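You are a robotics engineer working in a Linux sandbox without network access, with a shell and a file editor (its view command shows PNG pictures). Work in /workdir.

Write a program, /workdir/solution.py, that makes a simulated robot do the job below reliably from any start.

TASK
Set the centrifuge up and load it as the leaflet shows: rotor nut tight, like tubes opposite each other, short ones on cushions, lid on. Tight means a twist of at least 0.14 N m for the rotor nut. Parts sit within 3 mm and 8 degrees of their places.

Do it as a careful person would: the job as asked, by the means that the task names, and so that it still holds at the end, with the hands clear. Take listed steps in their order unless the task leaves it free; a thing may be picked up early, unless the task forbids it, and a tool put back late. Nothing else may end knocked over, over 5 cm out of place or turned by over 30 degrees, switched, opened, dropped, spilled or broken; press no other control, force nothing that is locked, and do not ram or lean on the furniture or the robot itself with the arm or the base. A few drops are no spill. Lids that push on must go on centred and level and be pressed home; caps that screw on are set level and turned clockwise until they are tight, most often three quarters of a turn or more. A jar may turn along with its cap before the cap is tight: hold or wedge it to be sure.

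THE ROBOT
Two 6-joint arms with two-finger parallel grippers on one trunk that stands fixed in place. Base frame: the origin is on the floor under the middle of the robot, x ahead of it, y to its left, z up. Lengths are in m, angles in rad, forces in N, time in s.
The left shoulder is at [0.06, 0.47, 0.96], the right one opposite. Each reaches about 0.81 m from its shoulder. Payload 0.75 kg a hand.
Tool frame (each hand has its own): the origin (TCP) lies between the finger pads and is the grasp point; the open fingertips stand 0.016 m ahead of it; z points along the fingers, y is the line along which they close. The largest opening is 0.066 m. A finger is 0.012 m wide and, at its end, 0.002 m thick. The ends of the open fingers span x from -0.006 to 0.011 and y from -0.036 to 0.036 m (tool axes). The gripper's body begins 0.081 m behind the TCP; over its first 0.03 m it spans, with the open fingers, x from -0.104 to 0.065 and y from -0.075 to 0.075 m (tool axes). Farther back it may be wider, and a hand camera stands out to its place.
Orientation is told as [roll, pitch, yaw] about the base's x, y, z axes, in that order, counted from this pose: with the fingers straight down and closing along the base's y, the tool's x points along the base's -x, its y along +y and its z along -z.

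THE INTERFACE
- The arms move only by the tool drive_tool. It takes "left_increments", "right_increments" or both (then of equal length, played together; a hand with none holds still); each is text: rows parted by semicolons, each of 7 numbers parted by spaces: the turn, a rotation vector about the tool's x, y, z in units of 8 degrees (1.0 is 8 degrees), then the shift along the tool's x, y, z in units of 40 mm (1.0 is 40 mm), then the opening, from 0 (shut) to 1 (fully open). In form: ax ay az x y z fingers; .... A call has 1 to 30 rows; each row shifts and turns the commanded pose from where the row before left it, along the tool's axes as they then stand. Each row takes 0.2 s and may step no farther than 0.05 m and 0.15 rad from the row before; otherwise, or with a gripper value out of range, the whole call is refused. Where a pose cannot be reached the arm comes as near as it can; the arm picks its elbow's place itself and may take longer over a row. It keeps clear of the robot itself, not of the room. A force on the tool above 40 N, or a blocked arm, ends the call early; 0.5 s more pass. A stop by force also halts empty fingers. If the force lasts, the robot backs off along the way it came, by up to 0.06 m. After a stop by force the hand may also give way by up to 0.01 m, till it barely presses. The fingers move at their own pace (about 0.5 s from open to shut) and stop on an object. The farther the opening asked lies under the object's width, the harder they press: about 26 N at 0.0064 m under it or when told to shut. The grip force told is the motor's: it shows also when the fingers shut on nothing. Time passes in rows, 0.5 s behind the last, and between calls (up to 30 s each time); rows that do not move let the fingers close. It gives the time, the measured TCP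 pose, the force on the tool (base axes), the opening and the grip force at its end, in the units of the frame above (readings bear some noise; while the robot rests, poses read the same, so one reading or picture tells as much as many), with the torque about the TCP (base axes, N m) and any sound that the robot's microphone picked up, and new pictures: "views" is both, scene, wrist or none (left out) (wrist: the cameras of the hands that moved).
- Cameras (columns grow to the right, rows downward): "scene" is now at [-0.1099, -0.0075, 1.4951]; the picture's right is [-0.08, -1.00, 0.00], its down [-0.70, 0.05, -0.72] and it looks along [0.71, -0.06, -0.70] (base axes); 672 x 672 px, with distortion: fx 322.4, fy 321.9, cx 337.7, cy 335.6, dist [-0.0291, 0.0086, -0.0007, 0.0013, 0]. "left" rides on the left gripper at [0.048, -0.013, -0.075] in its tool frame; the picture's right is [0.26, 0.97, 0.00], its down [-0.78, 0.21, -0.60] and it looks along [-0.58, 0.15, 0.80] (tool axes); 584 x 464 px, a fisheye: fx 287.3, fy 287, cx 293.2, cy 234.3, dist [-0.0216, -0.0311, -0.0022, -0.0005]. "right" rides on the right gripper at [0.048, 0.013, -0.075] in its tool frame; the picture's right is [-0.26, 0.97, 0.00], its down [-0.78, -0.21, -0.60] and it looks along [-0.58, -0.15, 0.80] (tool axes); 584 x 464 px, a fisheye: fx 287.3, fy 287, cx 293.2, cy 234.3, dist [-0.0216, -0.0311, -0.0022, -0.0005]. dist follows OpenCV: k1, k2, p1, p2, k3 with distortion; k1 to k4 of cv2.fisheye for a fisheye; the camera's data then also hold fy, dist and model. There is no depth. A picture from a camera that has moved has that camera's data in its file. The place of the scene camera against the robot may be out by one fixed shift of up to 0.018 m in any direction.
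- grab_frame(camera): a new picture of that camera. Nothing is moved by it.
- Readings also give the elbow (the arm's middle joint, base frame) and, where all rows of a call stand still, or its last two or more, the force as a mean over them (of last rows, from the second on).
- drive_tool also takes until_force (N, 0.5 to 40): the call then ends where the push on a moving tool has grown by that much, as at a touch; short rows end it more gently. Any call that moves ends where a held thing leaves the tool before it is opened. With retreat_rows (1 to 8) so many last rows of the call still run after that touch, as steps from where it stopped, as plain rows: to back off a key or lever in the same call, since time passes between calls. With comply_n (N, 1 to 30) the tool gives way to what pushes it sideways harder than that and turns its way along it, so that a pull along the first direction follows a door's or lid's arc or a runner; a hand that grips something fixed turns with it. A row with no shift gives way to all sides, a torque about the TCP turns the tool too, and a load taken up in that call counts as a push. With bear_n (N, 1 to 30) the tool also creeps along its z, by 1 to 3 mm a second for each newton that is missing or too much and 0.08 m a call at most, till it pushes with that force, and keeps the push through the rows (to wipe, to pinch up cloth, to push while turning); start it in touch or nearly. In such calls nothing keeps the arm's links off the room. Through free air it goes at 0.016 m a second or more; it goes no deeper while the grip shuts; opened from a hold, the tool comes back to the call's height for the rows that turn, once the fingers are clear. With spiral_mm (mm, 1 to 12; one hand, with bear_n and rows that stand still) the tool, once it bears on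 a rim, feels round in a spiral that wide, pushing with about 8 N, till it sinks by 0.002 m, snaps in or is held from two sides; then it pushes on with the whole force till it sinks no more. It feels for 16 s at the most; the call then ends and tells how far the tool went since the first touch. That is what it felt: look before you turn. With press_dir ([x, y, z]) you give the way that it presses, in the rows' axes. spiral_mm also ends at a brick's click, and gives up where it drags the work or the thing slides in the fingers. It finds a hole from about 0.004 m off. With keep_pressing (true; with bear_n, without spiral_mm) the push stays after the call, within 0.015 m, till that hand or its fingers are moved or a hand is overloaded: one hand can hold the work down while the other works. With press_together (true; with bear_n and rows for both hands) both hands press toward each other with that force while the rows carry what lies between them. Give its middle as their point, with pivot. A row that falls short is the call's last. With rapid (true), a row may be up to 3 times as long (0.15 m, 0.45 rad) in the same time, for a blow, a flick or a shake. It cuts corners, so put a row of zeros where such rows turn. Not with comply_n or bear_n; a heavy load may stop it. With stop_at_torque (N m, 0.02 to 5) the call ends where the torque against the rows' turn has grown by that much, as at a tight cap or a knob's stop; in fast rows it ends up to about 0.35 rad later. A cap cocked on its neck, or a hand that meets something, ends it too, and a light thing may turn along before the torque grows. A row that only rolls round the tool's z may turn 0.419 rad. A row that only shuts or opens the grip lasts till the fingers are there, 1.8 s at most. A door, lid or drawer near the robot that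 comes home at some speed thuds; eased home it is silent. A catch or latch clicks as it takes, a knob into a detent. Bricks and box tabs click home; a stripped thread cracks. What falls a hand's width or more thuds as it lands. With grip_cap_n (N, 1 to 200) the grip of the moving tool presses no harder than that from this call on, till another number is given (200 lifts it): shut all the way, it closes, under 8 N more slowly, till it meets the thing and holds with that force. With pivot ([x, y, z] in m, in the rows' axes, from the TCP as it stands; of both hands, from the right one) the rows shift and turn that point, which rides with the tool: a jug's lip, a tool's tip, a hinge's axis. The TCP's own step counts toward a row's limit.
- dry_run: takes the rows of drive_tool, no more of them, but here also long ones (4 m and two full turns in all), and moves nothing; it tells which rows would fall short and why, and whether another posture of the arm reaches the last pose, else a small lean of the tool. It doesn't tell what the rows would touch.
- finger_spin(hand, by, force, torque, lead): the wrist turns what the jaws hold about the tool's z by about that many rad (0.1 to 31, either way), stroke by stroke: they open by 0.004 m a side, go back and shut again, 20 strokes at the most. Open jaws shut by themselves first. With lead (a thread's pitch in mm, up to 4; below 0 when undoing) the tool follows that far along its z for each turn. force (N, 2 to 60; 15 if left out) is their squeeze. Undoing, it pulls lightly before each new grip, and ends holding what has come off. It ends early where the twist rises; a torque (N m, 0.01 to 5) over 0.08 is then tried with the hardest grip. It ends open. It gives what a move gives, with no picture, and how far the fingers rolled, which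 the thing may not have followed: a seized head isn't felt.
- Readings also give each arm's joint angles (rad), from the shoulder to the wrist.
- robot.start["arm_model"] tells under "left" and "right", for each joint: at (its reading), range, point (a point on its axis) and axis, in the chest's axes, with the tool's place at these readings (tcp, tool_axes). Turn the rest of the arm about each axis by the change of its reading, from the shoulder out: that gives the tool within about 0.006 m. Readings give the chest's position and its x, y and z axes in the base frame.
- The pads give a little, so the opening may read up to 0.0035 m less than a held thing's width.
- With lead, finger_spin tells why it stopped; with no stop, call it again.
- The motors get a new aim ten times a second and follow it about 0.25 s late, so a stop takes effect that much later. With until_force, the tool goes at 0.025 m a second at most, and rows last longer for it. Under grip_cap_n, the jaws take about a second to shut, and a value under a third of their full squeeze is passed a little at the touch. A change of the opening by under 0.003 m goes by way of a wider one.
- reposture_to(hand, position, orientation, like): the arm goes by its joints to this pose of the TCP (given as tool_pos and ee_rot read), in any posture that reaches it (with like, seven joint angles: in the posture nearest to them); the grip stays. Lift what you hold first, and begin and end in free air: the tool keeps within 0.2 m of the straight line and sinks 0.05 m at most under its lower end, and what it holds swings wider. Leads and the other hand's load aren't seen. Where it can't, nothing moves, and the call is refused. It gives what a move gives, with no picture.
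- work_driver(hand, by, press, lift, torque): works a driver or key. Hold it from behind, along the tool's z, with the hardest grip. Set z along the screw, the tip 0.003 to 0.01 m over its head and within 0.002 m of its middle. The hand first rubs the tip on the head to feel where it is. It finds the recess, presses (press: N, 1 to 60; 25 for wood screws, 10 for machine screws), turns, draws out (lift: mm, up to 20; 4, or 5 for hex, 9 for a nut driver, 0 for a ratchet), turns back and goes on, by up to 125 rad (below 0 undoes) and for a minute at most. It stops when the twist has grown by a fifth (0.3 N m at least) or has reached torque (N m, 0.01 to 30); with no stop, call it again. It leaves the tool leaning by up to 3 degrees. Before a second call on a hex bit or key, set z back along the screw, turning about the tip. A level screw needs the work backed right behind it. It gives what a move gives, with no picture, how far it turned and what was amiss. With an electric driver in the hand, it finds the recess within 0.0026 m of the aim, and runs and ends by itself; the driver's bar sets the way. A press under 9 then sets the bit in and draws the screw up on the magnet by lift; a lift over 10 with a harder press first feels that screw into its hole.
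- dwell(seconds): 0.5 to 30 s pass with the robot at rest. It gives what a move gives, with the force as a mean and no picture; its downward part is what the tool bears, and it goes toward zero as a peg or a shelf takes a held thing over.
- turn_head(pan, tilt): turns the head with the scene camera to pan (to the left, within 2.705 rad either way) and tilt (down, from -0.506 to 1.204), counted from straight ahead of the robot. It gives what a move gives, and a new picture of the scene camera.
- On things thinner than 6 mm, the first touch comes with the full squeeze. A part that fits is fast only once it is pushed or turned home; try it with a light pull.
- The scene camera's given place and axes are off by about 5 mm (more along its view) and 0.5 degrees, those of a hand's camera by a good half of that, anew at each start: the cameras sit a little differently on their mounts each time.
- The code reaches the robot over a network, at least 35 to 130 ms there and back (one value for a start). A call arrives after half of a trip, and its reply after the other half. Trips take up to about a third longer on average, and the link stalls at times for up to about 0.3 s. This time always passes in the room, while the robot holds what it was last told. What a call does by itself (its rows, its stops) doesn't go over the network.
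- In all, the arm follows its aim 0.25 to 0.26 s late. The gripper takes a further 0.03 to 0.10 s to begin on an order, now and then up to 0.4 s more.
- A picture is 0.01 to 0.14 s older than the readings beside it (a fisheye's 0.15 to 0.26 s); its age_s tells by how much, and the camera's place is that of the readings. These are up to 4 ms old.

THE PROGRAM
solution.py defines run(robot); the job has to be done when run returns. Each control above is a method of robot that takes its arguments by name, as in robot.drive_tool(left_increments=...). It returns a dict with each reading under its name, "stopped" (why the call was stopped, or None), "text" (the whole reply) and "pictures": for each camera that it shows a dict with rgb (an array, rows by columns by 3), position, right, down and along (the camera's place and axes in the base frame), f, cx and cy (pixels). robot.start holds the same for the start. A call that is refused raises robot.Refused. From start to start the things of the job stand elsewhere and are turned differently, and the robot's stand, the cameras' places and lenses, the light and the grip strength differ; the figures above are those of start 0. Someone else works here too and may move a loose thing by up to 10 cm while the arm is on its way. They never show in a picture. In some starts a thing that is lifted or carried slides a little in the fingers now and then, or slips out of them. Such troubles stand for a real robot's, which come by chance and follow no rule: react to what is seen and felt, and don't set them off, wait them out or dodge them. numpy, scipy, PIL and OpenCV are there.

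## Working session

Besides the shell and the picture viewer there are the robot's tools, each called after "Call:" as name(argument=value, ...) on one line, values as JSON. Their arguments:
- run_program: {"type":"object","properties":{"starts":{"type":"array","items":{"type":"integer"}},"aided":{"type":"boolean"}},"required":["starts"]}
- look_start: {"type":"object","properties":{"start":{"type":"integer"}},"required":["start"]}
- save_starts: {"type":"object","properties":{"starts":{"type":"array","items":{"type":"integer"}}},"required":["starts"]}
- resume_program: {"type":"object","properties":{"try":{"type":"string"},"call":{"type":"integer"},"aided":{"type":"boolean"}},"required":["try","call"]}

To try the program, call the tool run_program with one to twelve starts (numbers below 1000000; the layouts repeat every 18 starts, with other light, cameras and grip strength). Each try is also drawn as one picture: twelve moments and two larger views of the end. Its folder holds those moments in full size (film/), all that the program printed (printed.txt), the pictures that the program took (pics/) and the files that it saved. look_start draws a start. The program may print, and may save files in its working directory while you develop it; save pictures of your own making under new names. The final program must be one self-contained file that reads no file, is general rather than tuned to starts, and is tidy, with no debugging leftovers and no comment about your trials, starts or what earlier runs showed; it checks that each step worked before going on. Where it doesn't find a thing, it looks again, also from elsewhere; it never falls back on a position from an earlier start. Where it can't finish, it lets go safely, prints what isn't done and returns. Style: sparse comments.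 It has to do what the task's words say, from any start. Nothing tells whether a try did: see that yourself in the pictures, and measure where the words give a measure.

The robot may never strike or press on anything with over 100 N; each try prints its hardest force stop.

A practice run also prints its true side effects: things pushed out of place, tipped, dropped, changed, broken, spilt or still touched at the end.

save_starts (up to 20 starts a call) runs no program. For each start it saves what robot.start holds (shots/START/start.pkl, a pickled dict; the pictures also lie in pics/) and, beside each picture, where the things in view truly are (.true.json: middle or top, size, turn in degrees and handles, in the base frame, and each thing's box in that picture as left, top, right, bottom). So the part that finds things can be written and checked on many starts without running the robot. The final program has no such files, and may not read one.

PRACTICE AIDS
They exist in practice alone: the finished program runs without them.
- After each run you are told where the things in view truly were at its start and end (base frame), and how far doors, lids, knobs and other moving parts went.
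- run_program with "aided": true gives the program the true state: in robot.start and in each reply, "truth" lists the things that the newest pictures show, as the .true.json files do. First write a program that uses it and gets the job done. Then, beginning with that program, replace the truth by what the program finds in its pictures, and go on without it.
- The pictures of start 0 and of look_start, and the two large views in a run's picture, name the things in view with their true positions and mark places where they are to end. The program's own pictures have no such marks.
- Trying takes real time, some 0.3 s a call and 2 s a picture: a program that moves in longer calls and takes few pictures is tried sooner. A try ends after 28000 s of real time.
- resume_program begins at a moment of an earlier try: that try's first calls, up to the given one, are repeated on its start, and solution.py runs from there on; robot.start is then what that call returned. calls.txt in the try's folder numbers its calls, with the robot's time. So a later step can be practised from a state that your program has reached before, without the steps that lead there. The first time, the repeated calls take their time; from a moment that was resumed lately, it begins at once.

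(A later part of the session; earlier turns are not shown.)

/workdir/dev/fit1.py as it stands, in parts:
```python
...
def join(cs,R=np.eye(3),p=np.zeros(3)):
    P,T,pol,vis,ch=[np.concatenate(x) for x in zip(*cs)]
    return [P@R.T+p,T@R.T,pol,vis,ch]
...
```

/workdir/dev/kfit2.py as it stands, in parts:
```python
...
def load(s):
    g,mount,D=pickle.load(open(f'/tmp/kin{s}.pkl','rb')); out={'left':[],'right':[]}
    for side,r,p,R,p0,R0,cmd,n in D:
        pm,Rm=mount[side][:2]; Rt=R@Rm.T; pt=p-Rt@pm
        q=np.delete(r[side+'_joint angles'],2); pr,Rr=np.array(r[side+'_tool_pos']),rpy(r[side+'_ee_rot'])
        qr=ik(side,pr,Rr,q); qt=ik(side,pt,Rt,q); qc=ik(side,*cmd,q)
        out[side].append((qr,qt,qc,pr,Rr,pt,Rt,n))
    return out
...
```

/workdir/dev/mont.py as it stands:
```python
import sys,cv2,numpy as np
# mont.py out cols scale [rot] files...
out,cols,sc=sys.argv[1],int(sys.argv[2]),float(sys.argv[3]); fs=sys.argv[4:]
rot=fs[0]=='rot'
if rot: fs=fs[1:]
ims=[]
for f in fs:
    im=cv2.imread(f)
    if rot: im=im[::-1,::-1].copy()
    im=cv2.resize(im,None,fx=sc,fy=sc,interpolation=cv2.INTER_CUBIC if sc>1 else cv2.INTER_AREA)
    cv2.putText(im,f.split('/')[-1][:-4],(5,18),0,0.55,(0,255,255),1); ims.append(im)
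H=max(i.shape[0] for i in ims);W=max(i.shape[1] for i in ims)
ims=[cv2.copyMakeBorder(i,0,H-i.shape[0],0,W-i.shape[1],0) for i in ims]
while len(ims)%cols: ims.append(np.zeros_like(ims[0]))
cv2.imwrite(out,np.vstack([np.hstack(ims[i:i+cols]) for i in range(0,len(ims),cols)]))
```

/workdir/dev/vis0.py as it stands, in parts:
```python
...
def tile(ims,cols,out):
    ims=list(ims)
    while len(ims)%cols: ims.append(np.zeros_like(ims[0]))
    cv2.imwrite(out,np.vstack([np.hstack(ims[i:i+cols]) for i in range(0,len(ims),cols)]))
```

View /workdir/v/a.png

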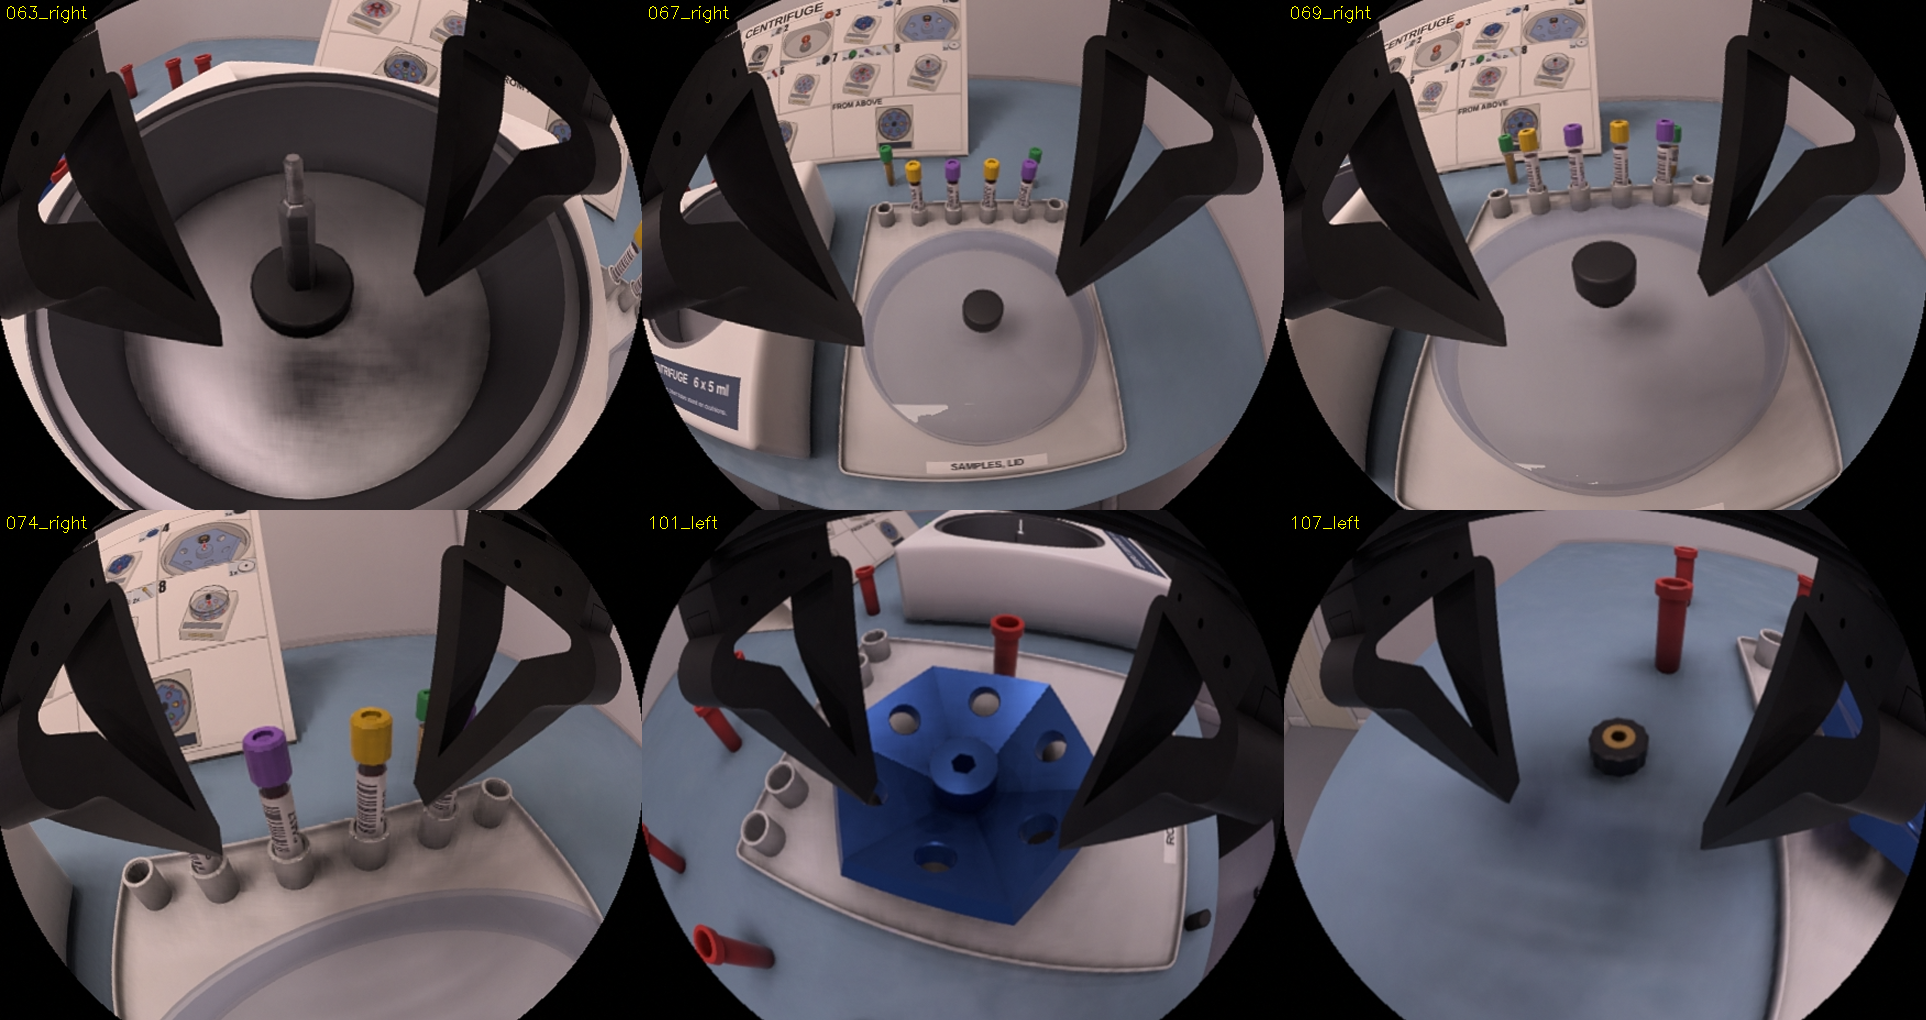

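```bash
cd /workdir; df -h /workdir /tmp | cat; python3 - <<'E'
import json,numpy as np
for s in range(18):
    T=json.load(open(f'shots/{s}/pics/000_scene.true.json'))['things']
    c=[t for t in T if t['name']=='centrifuge'][0]; a=np.radians(c['yaw']+90)
    sp=np.array(c['centre'][:2])+0.022*np.array([np.cos(a),np.sin(a)])
    r=[t for t in T if t['name']=='rotor']
    print(s,sp.round(3),c['yaw'],'L %.3f R %.3f'%(np.hypot(*(sp-[.06,.47])),np.hypot(*(sp-[.06,-.47]))),'rotor',r and (r[0]['centre'],r[0]['yaw'],r[0]['tilt']),{n:sum(n in t['name'] for t in T) for n in('sleeve','cushion','ring','green','yellow','purple')})
E
python3 dev/mont.py v/a.png 6 0.5 $(for s in $(seq 0 17); do echo shots/$s/pics/000_scene.png; done)
python3 - <<'E'
import cv2,numpy as np
ims=[cv2.resize(cv2.imread(f'/workdir/shots/{s}/pics/000_scene.png')[190:470,130:550],None,fx=1.15,fy=1.15) for s in range(18)]
for s,i in enumerate(ims): cv2.putText(i,str(s),(5,20),0,0.7,(0,255,255),2)
ims+=[ims[0]*0]*2
cv2.imwrite('/workdir/v/a.png',np.vstack([np.hstack(ims[i:i+4]) for i in range(0,20,4)]))
E
```

```text
Filesystem      Size  Used Avail Use% Mounted on
/dev/vda        252G  2.0G   80G   3% /
/dev/vda        252G  2.0G   80G   3% /
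0 [ 0.447 -0.039] 85.0 L 0.640 R 0.579 rotor ([0.422, 0.291, 0.767], 90.0, 0) {'sleeve': 6, 'cushion': 2, 'ring': 1, 'green': 1, 'yellow': 2, 'purple': 2}
1 [ 0.447 -0.135] -87.0 L 0.718 R 0.512 rotor ([0.44, 0.185, 0.767], -90.0, 0) {'sleeve': 6, 'cushion': 2, 'ring': 1, 'green': 1, 'yellow': 2, 'purple': 2}
2 [0.457 0.055] -94.0 L 0.574 R 0.659 rotor ([0.415, 0.384, 0.767], -90.0, 0) {'sleeve': 6, 'cushion': 2, 'ring': 1, 'green': 1, 'yellow': 2, 'purple': 2}
3 [ 0.457 -0.13 ] -90.0 L 0.719 R 0.523 rotor ([0.44, 0.185, 0.767], -90.0, 0) {'sleeve': 6, 'cushion': 2, 'ring': 1, 'green': 1, 'yellow': 2, 'purple': 2}
4 [0.437 0.07 ] -87.0 L 0.550 R 0.659 rotor ([0.449, 0.376, 0.767], 175.0, 0) {'sleeve': 6, 'cushion': 2, 'ring': 1, 'green': 1, 'yellow': 2, 'purple': 2}
5 [ 0.445 -0.046] -87.0 L 0.644 R 0.573 rotor ([0.387, 0.403, 0.765], -29.0, 9) {'sleeve': 6, 'cushion': 2, 'ring': 1, 'green': 1, 'yellow': 2, 'purple': 2}
6 [0.429 0.069] -89.0 L 0.545 R 0.654 rotor ([0.443, 0.407, 0.767], -173.0, 0) {'sleeve': 6, 'cushion': 2, 'ring': 1, 'green': 1, 'yellow': 2, 'purple': 2}
7 [0.44 0.01] -92.0 L 0.596 R 0.612 rotor ([0.44, 0.335, 0.767], -90.0, 0) {'sleeve': 6, 'cushion': 2, 'ring': 1, 'green': 1, 'yellow': 2, 'purple': 2}
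8 [ 0.445 -0.014] -87.0 L 0.618 R 0.597 rotor ([0.44, 0.285, 0.767], -90.0, 0) {'sleeve': 6, 'cushion': 1, 'ring': 1, 'green': 2, 'yellow': 2, 'purple': 2}
9 [ 0.427 -0.142] -87.0 L 0.713 R 0.492 rotor ([0.44, 0.185, 0.767], -90.0, 0) {'sleeve': 6, 'cushion': 2, 'ring': 1, 'green': 1, 'yellow': 2, 'purple': 2}
10 [ 0.44  -0.049] -89.0 L 0.643 R 0.567 rotor ([0.44, 0.285, 0.767], -90.0, 0) {'sleeve': 6, 'cushion': 2, 'ring': 1, 'green': 1, 'yellow': 2, 'purple': 2}
11 [0.472 0.056] -90.0 L 0.584 R 0.668 rotor ([0.44, 0.385, 0.767], -90.0, 0) {'sleeve': 6, 'cushion': 2, 'ring': 1, 'green': 1, 'yellow': 2, 'purple': 2}
12 [ 0.442 -0.052] -89.0 L 0.647 R 0.567 rotor ([0.413, 0.264, 0.767], -90.0, 0) {'sleeve': 6, 'cushion': 2, 'ring': 1, 'green': 1, 'yellow': 2, 'purple': 2}
13 [ 0.462 -0.052] -91.0 L 0.659 R 0.580 rotor ([0.44, 0.285, 0.767], -90.0, 0) {'sleeve': 6, 'cushion': 2, 'ring': 1, 'green': 1, 'yellow': 2, 'purple': 2}
14 [ 0.444 -0.032] -85.0 L 0.632 R 0.582 rotor ([0.425, 0.279, 0.767], -88.0, 0) {'sleeve': 6, 'cushion': 2, 'ring': 1, 'green': 1, 'yellow': 2, 'purple': 2}
15 [ 0.457 -0.025] -90.0 L 0.635 R 0.596 rotor ([0.372, 0.443, 0.763], 87.0, 0) {'sleeve': 6, 'cushion': 2, 'ring': 0, 'green': 2, 'yellow': 2, 'purple': 2}
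16 [ 0.438 -0.026] -90.0 L 0.624 R 0.583 rotor ([0.433, 0.278, 0.767], -89.0, 0) {'sleeve': 6, 'cushion': 2, 'ring': 0, 'green': 2, 'yellow': 2, 'purple': 2}
17 [0.439 0.073] -96.0 L 0.549 R 0.662 rotor ([0.44, 0.385, 0.767], -90.0, 0) {'sleeve': 6, 'cushion': 2, 'ring': 1, 'green': 1, 'yellow': 2, 'purple': 2}
```

View /workdir/v/a.png

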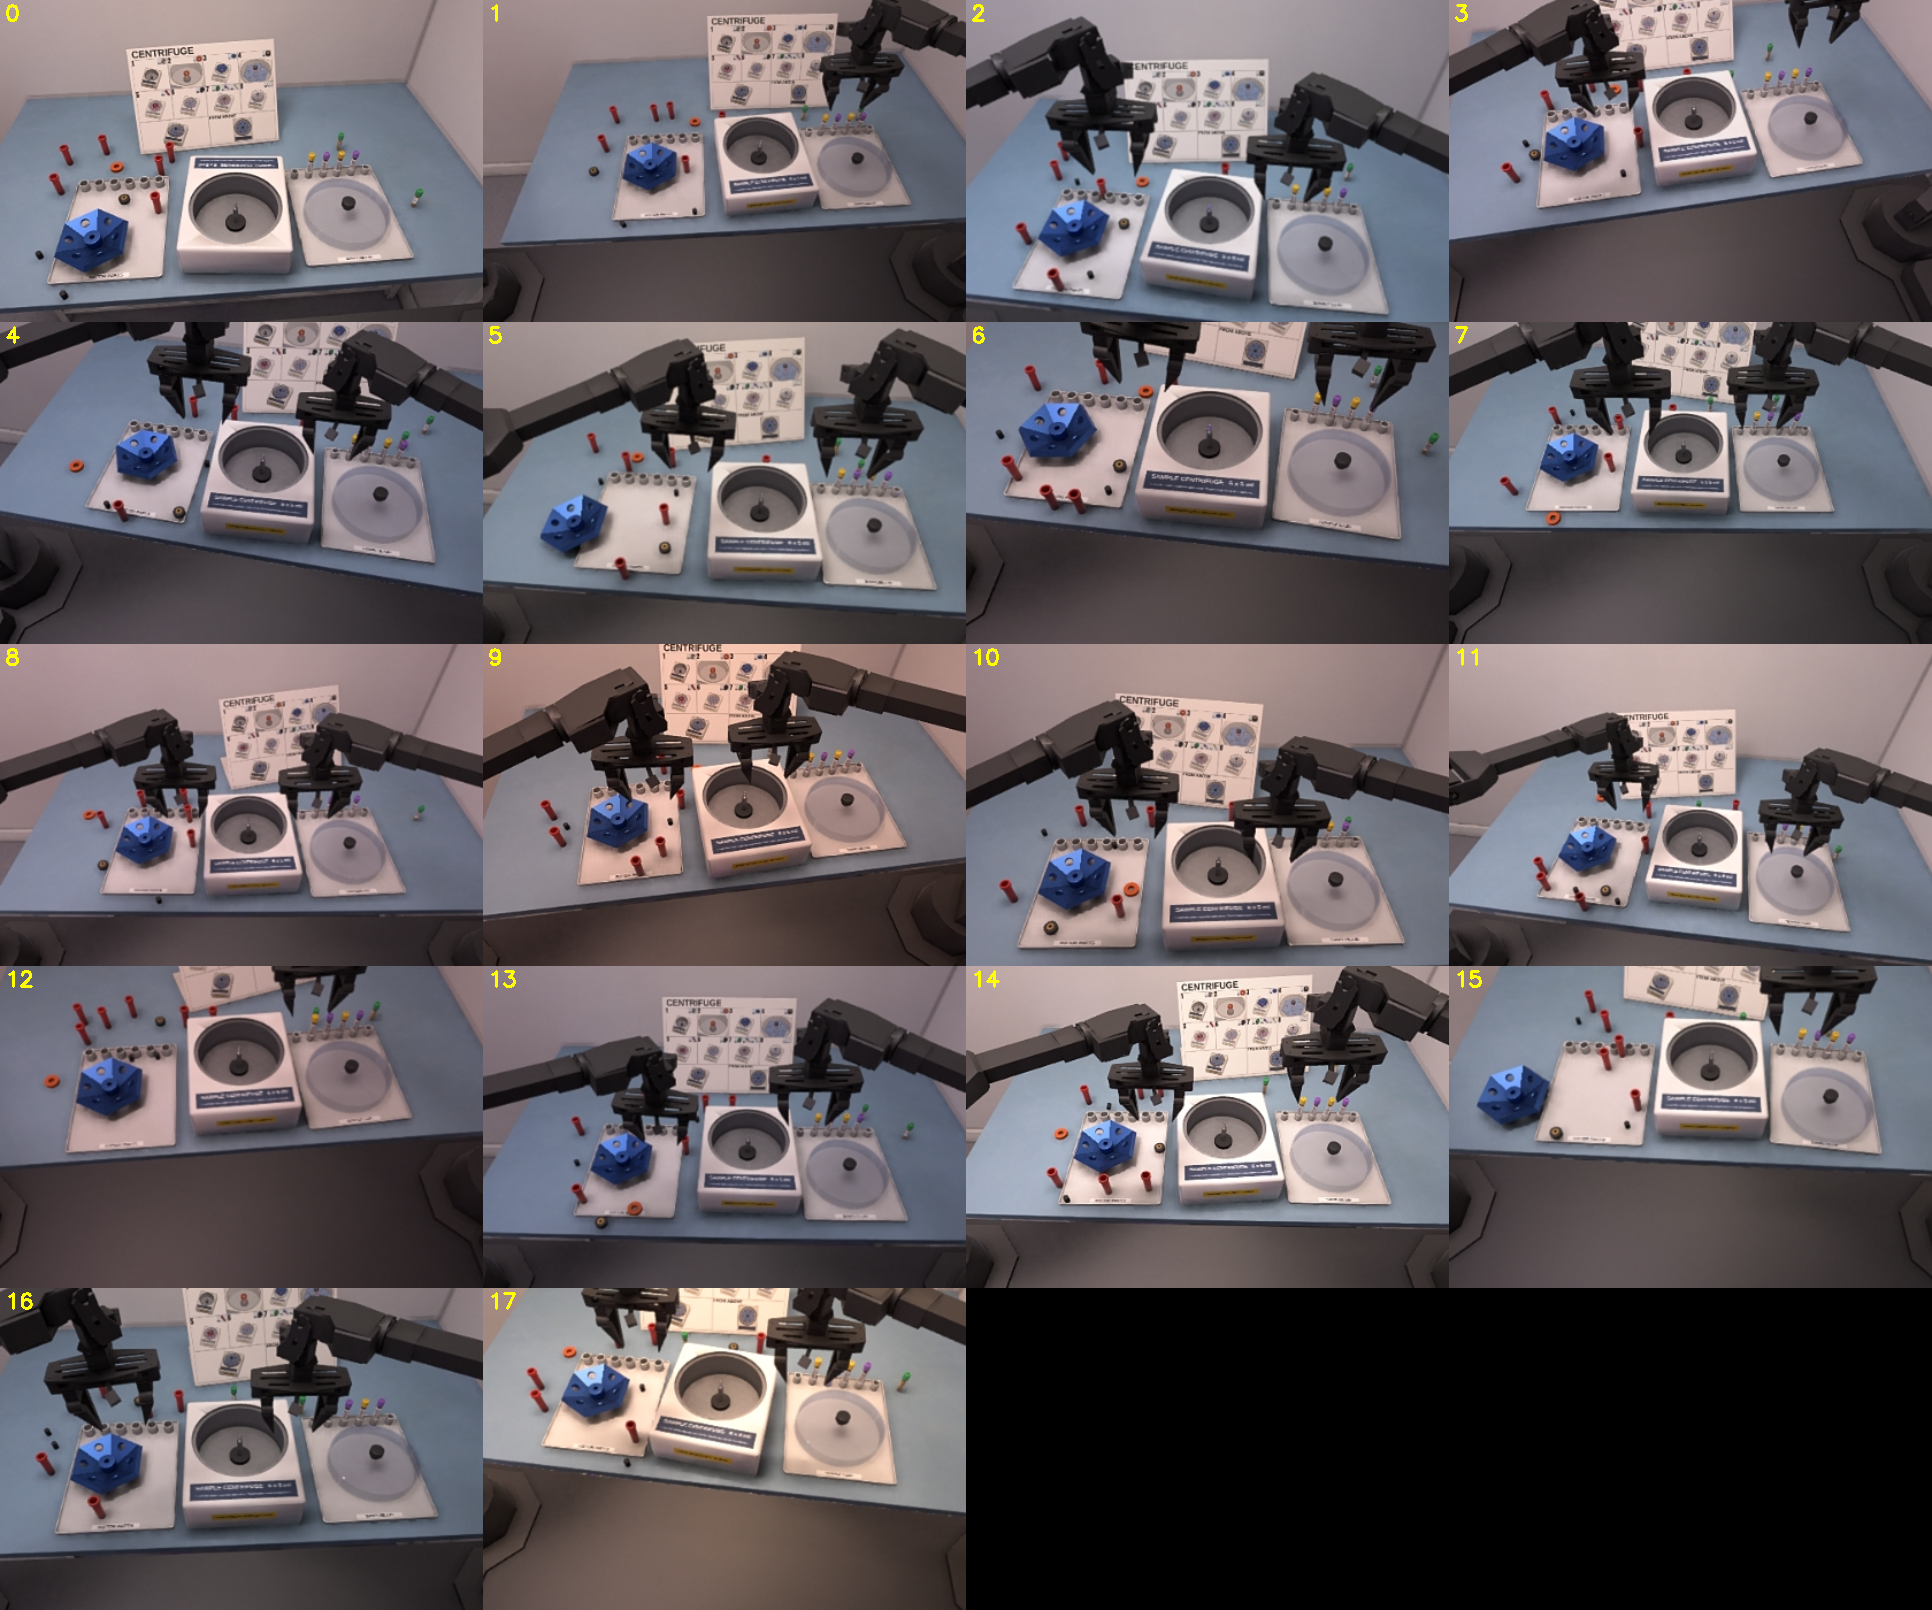

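```bash
cd /workdir/runs/006_start1/pics; python3 /workdir/dev/mont.py /workdir/v/a.png 2 1.7 rot 007_right.png 009_right.png 012_right.png 014_right.png
```

```text
(no output)
```

View /workdir/v/a.png

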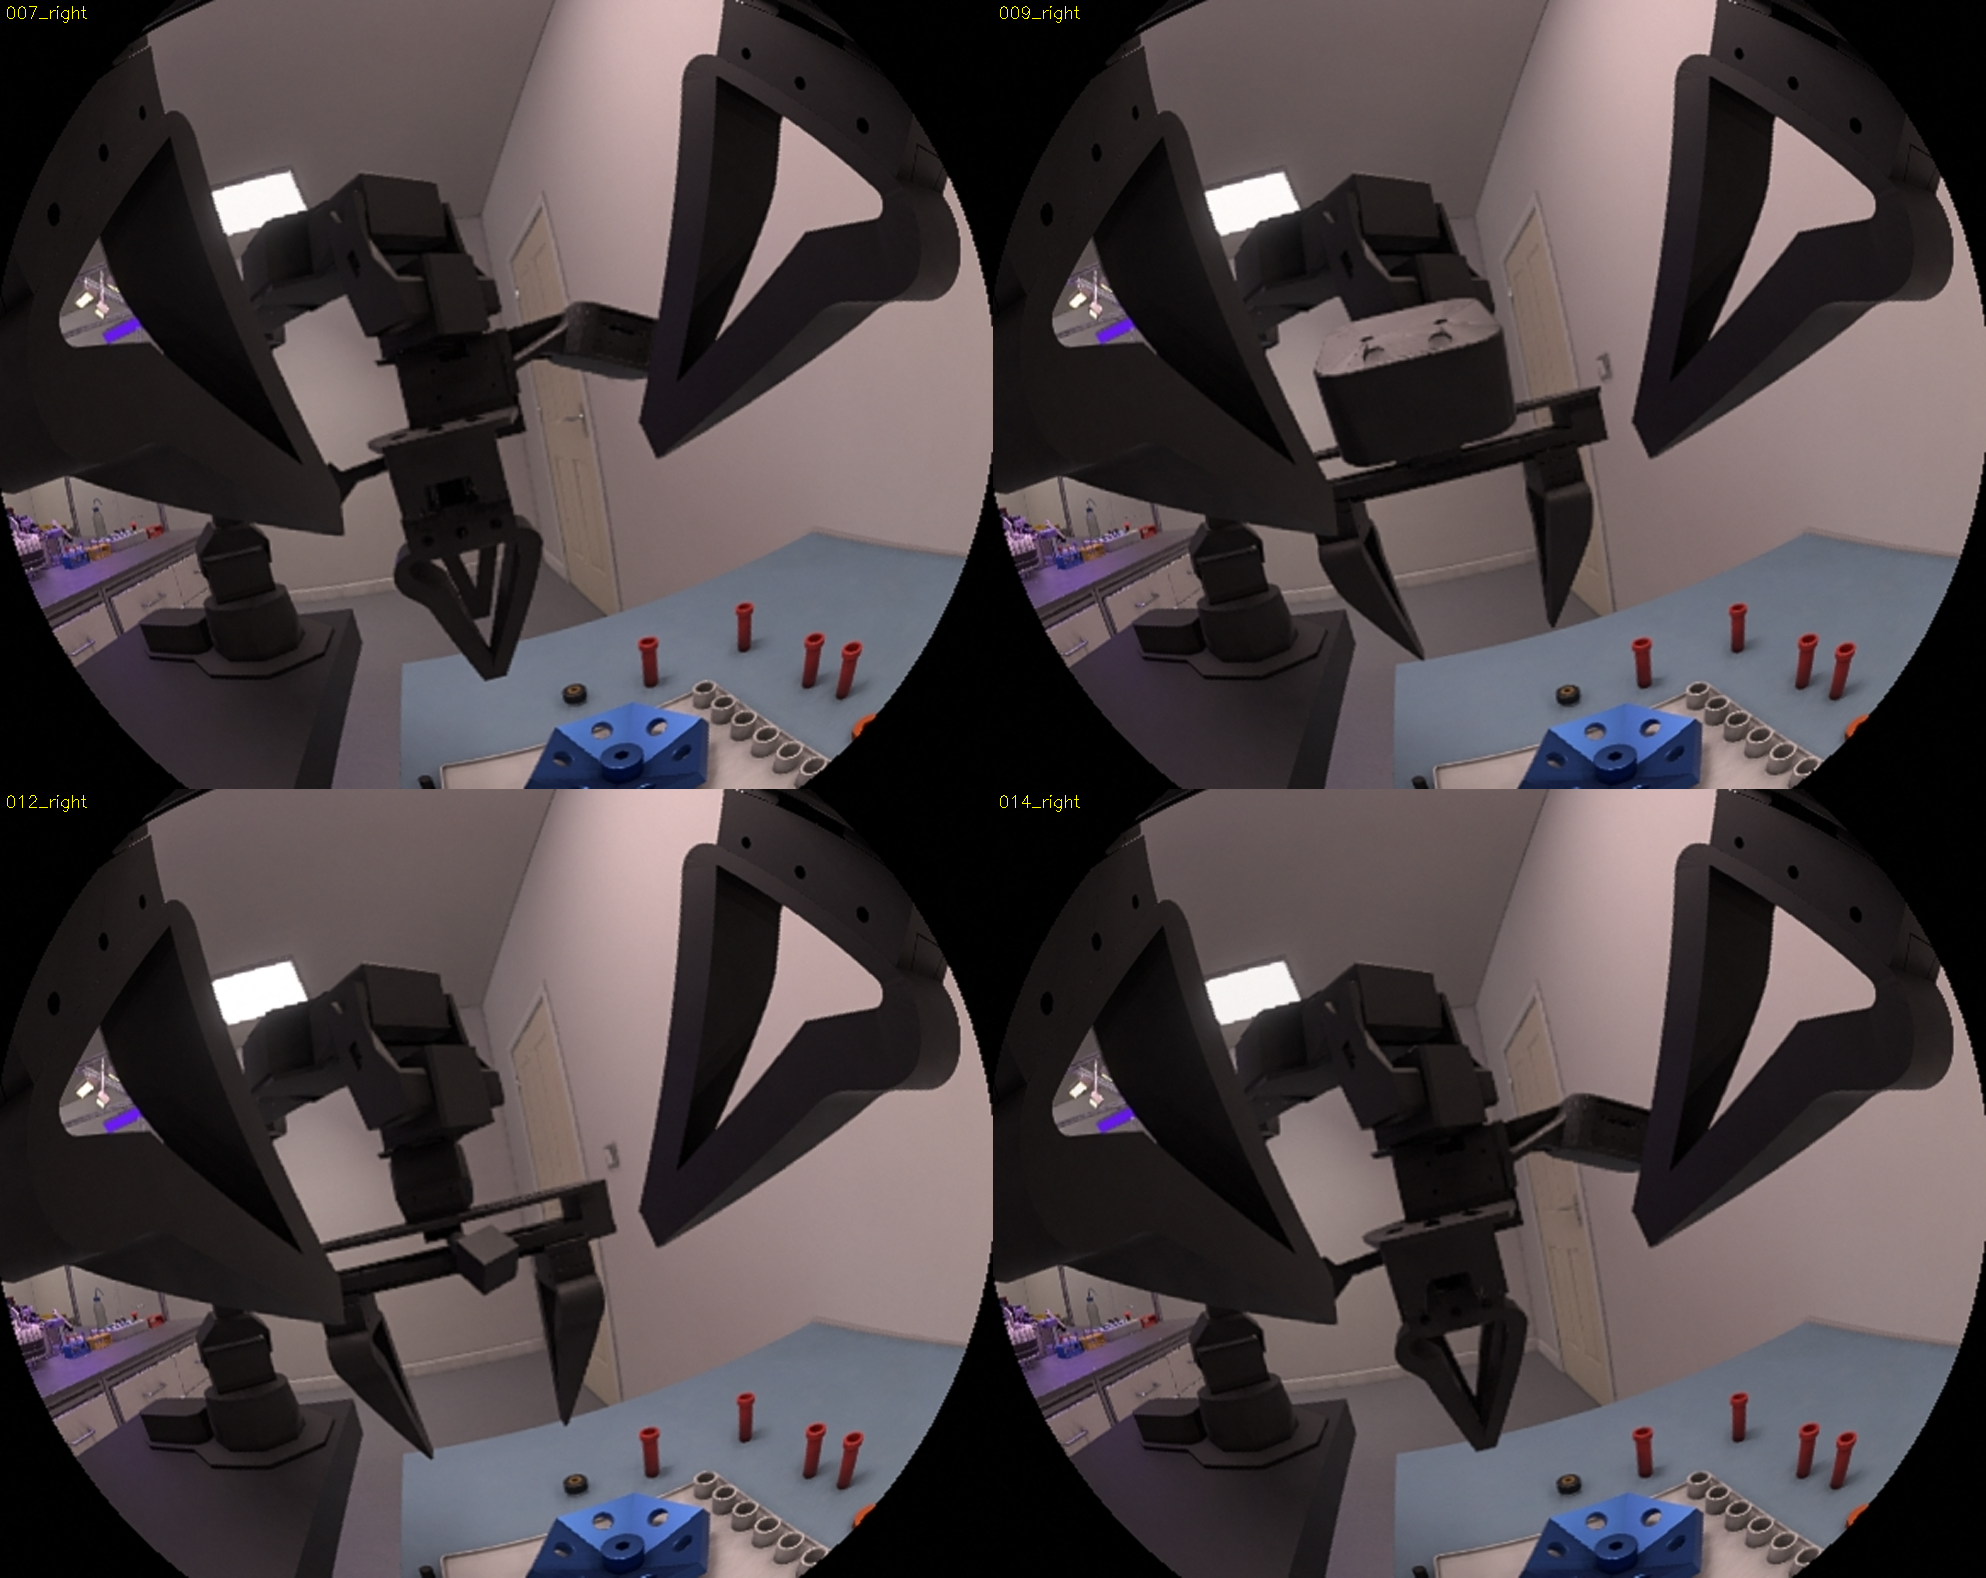

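```bash
mkdir -p /workdir/src && cd /workdir/src && cat > p1_geom.py <<'E'
"""Sets up and loads a bench centrifuge with two arms and their hand cameras.

Poses are 4x4 matrices in the base frame. A part's origin is the middle of its foot, its z runs up its axis.
"""
import itertools

import cv2
import numpy as np
from scipy.optimize import least_squares
from scipy.spatial.transform import Rotation

MM = 0.001
DEG = np.pi / 180
TABLE = 0.74
UP = np.array([0.0, 0.0, 1.0])


class Trouble(Exception):
    """A step that did not work out."""


# ---------------------------------------------------------------- poses

def move(x, y=None, z=None):
    v = np.asarray(x, float) if y is None else np.stack(np.broadcast_arrays(x, y, z), -1)
    T = np.tile(np.eye(4), v.shape[:-1] + (1, 1))
    T[..., :3, 3] = v
    return T


def turn(i, j, angle):
    T = np.tile(np.eye(4), np.shape(angle) + (1, 1))
    T[..., i, i] = T[..., j, j] = np.cos(angle)
    T[..., j, i] = np.sin(angle)
    T[..., i, j] = -T[..., j, i]
    return T


def rx(angle):
    return turn(1, 2, angle)


def ry(angle):
    return turn(2, 0, angle)


def rz(angle):
    return turn(0, 1, angle)


def inv(T):
    return np.linalg.inv(T)


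def pos(T):
    return T[..., :3, 3]


def axis(T):
    return T[..., :3, 2]


def norm(v):
    return np.linalg.norm(v, axis=-1)


def unit(v):
    return np.asarray(v, float) / (norm(v)[..., None] + 1e-12)


def wrap(angle, period=2 * np.pi):
    return (angle + period / 2) % period - period / 2


def carry(T, points):
    return np.asarray(points, float) @ np.swapaxes(T[..., :3, :3], -1, -2) + (T[..., None, :3, 3] if T.ndim > 2 else pos(T))


def twist(v):
    T = move(v[3:])
    T[:3, :3] = cv2.Rodrigues(np.array(v[:3], float))[0]
    return T


def untwist(T):
    return np.concatenate([Rotation.from_matrix(T[..., :3, :3]).as_rotvec(), pos(T)], -1)


def heading(T):
    return np.arctan2(T[1, 0], T[0, 0])


def along(point, direction):
    """The pose at a point with its z along a direction and its y level."""
    d = unit(direction)
    return move(point) @ rz(np.arctan2(d[1], d[0])) @ ry(np.arccos(np.clip(d[2], -1, 1)))


def aim(azimuth, tilt):
    """Fingers pointing down, then tilted toward an azimuth; the hand camera is on the low side."""
    return rz(azimuth) @ ry(np.pi - np.asarray(tilt, float))


# ---------------------------------------------------------------- kinematics

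SHOULDER = {'left': np.array([0.06, 0.47, 0.96]), 'right': np.array([0.06, -0.47, 0.96])}
MIRROR = {'left': -1, 'right': 1}
UPPER, FORE, HAND = np.array([0.05955, 0, 0.3]), 0.3, 0.1997
CRANK = np.arctan2(UPPER[0], UPPER[2])
LOW = np.array([-2.9, -1.7, CRANK + 0.1, -2.9, 0.15, -2.93])
HIGH = np.array([2.9, 1.18, 2.9, 2.9, 2.15, 2.93])


def forward(side, q):
    m, q = MIRROR[side], np.moveaxis(np.asarray(q, float), -1, 0)
    return (move(SHOULDER[side]) @ rz(m * q[0]) @ ry(q[1]) @ move(UPPER) @ ry(q[2]) @ move(0, 0, FORE)
            @ rz(m * q[3]) @ ry(q[4]) @ rz(m * q[5]) @ move(0, 0, HAND))


def inverse(side, T):
    """Joint angles for a pose; out of reach, the elbow's angle goes on falling below its limit."""
    m, upper = MIRROR[side], norm(UPPER)
    d = pos(T) - HAND * axis(T) - SHOULDER[side]
    c = (norm(d) ** 2 - upper ** 2 - FORE ** 2) / (2 * upper * FORE)
    bend = np.arccos(np.clip(c, -1, 1))
    pan = np.arctan2(d[..., 1], d[..., 0])
    lift = (np.arctan2(norm(d[..., :2]), d[..., 2]) - CRANK
            - np.arctan2(FORE * np.sin(bend), upper + FORE * np.cos(bend)))
    W = ry(-lift - bend - CRANK) @ rz(-pan) @ T
    return np.stack([m * pan, lift, bend + CRANK - 5 * np.maximum(c - 1, 0), m * np.arctan2(W[..., 1, 2], W[..., 0, 2]),
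                     np.arccos(np.clip(W[..., 2, 2], -1, 1)), m * np.arctan2(W[..., 2, 1], -W[..., 2, 0])], -1)


def slack(q):
    return np.minimum(q - LOW, HIGH - q).min(-1)
E
cd /workdir && cat > dev/x1.py <<'E'

import pickle
def readpose(r,side):
    T=move(r[side+'_tool_pos']); T[:3,:3]=Rotation.from_euler('xyz',r[side+'_ee_rot']).as_matrix(); return T@ry(np.pi)
class A:
    def __init__(s,robot,side):
        s.robot,s.side=robot,side; s.cmd=readpose(robot.start,side); s.q=inverse(side,s.cmd); s.qc=s.q.copy(); s.g=1.0
    def to(s,qc,hold=0,n=None,**kw):
        T=forward(s.side,qc); d=untwist(inv(s.cmd)@T)
        n=n or int(max(norm(d[:3])/0.1,norm(d[3:])/0.03,abs(qc-s.qc).max()/0.1))+1
        rows=[]
        for k in range(1,n+1):
            N=forward(s.side,s.qc+(qc-s.qc)*k/n); d=untwist(inv(s.cmd)@N); s.cmd=N; rows.append([*(d[:3]/(8*DEG)),*(d[3:]/0.04),s.g])
        rows+=[[0]*6+[s.g]]*hold; s.qc=qc.copy()
        for i in range(0,len(rows),30):
            r=s.robot.drive_tool(**{s.side+'_increments':'; '.join(' '.join('%.6f'%v for v in x) for x in rows[i:i+30])},**kw)
            if r['stopped']: print('STOP',r['stopped'])
        s.r=r; s.T=readpose(r,s.side); s.q=inverse(s.side,s.T); return r
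def run(robot):
    log=[]
    L,R=A(robot,'left'),A(robot,'right')
    L.to(inverse('left',move(0.3,0.5,1.05)@aim(0,0)))
    def rec(tag,pic=False):
        g=robot.grab_frame(camera='right') if pic else None
        log.append((tag,R.qc.copy(),R.q.copy(),R.r,g))
    q0=inverse('right',move(0.42,-0.16,0.92)@aim(0.7,0.1)); R.to(inverse('right',move(0.42,-0.16,1.02)@aim(0.7,0.1))); R.to(q0,hold=2); rec('start',True)
    seq=np.r_[np.arange(0.2,3.01,0.2),np.arange(2.8,-2.01,-0.2),np.arange(-1.8,2.01,0.2)]
    for i,a in enumerate(seq):
        R.to(q0+a*DEG*np.array([0.5,-1,0.7,0.7,0.7,0.7])); rec('tri',i%3==0)
    for k in range(4):
        R.to(R.qc,hold=4); rec('still')
    for a in (-2,2,-1,1,-0.5,2.5,-2,2):
        R.to(q0+a*DEG*np.array([0.5,-1,0.7,0.7,0.7,0.7])); rec('jump'); R.to(R.qc); rec('still',True)
    pickle.dump(log,open('log.pkl','wb'))
    try: print(open('/workdir/dev/mont.py').read()[:20])
    except Exception as e: print('no read',e)
    import os; print(os.getcwd(),os.cpu_count())
E
cat src/p1_geom.py dev/x1.py > solution.py; python3 -c "
exec(open('solution.py').read())
import pickle
s=pickle.load(open('shots/0/start.pkl','rb'))
for side in SHOULDER: print(inverse(side,readpose(s,side)).round(3),s[side+'_joint angles'], abs(forward(side,inverse(side,readpose(s,side)))-readpose(s,side)).max())
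print(inverse('right',move(0.42,-0.16,0.92)@aim(0.7,0.1)))"
```

```text
[-6.26e-01  4.90e-02  1.69e+00  1.00e-03  1.44e+00 -6.26e-01] [-0.625, 0.049, 0.0, 1.689, 0.0, 1.442, -0.625] 3.3306690738754696e-16
[-8.690e-01 -2.860e-01  1.866e+00 -1.000e-03  1.590e+00 -8.690e-01] [-0.869, -0.286, 0.0, 1.866, -0.002, 1.59, -0.869] 2.220446049250313e-16
[ 7.11387229e-01  3.95866783e-01  1.49761199e+00 -1.24650045e-03
  1.14812061e+00  1.18416626e-02]
```

Call:
run_program(starts=[1])

```text
start 1: the program ran to its end; ended at 82 s after 112 calls; force stops 0; side effects: none; picture: runs/007_start1/film.png
truly, at the start (base frame, m): centrifuge middle [0.425, -0.136, 0.794], turned -87.0 degrees; damper ring middle [0.645, 0.057, 0.745], turned 80.0 degrees; rotor middle [0.44, 0.185, 0.767], turned -90.0 degrees; tube sleeve middle [0.666, 0.324, 0.773], turned -13.0 degrees; yellow-capped tube middle [0.563, -0.355, 0.785], turned -90.0 degrees; tube sleeve middle [0.536, 0.338, 0.773], turned 75.0 degrees; purple-capped tube middle [0.563, -0.475, 0.785], turned -90.0 degrees; tube sleeve middle [0.675, 0.136, 0.773], turned 10.0 degrees; tube cushion middle [0.266, 0.247, 0.75], turned 43.0 degrees; short green-capped tube middle [0.624, -0.498, 0.771], turned -33.0 degrees; tube sleeve middle [0.666, 0.189, 0.773], turned 98.0 degrees; yellow-capped tube middle [0.563, -0.435, 0.785], turned -90.0 degrees; tube sleeve middle [0.435, 0.08, 0.777], turned 95.0 degrees; purple-capped tube middle [0.563, -0.395, 0.785], turned -90.0 degrees; tube sleeve middle [0.617, -0.035, 0.773], turned -37.0 degrees; tube cushion middle [0.291, 0.057, 0.754], turned 24.0 degrees
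truly, at the end (base frame, m): centrifuge middle [0.425, -0.136, 0.794], turned -87.0 degrees; damper ring middle [0.645, 0.057, 0.745], turned 80.0 degrees; rotor middle [0.44, 0.185, 0.767], turned -90.0 degrees; tube sleeve middle [0.666, 0.324, 0.773], turned -13.0 degrees; yellow-capped tube middle [0.563, -0.355, 0.785], turned -90.0 degrees; tube sleeve middle [0.536, 0.338, 0.773], turned 75.0 degrees; purple-capped tube middle [0.563, -0.475, 0.785], turned -90.0 degrees; tube sleeve middle [0.675, 0.136, 0.773], turned 10.0 degrees; tube cushion middle [0.266, 0.247, 0.75], turned 43.0 degrees; short green-capped tube middle [0.624, -0.498, 0.771], turned -33.0 degrees; tube sleeve middle [0.666, 0.189, 0.773], turned 98.0 degrees; yellow-capped tube middle [0.563, -0.435, 0.785], turned -90.0 degrees; tube sleeve middle [0.435, 0.08, 0.777], turned 95.0 degrees; purple-capped tube middle [0.563, -0.395, 0.785], turned -90.0 degrees; tube sleeve middle [0.617, -0.035, 0.773], turned -37.0 degrees; tube cushion middle [0.291, 0.057, 0.754], turned 24.0 degrees
import sys,cv2,numpy
/workdir/runs/007_start1 2
```

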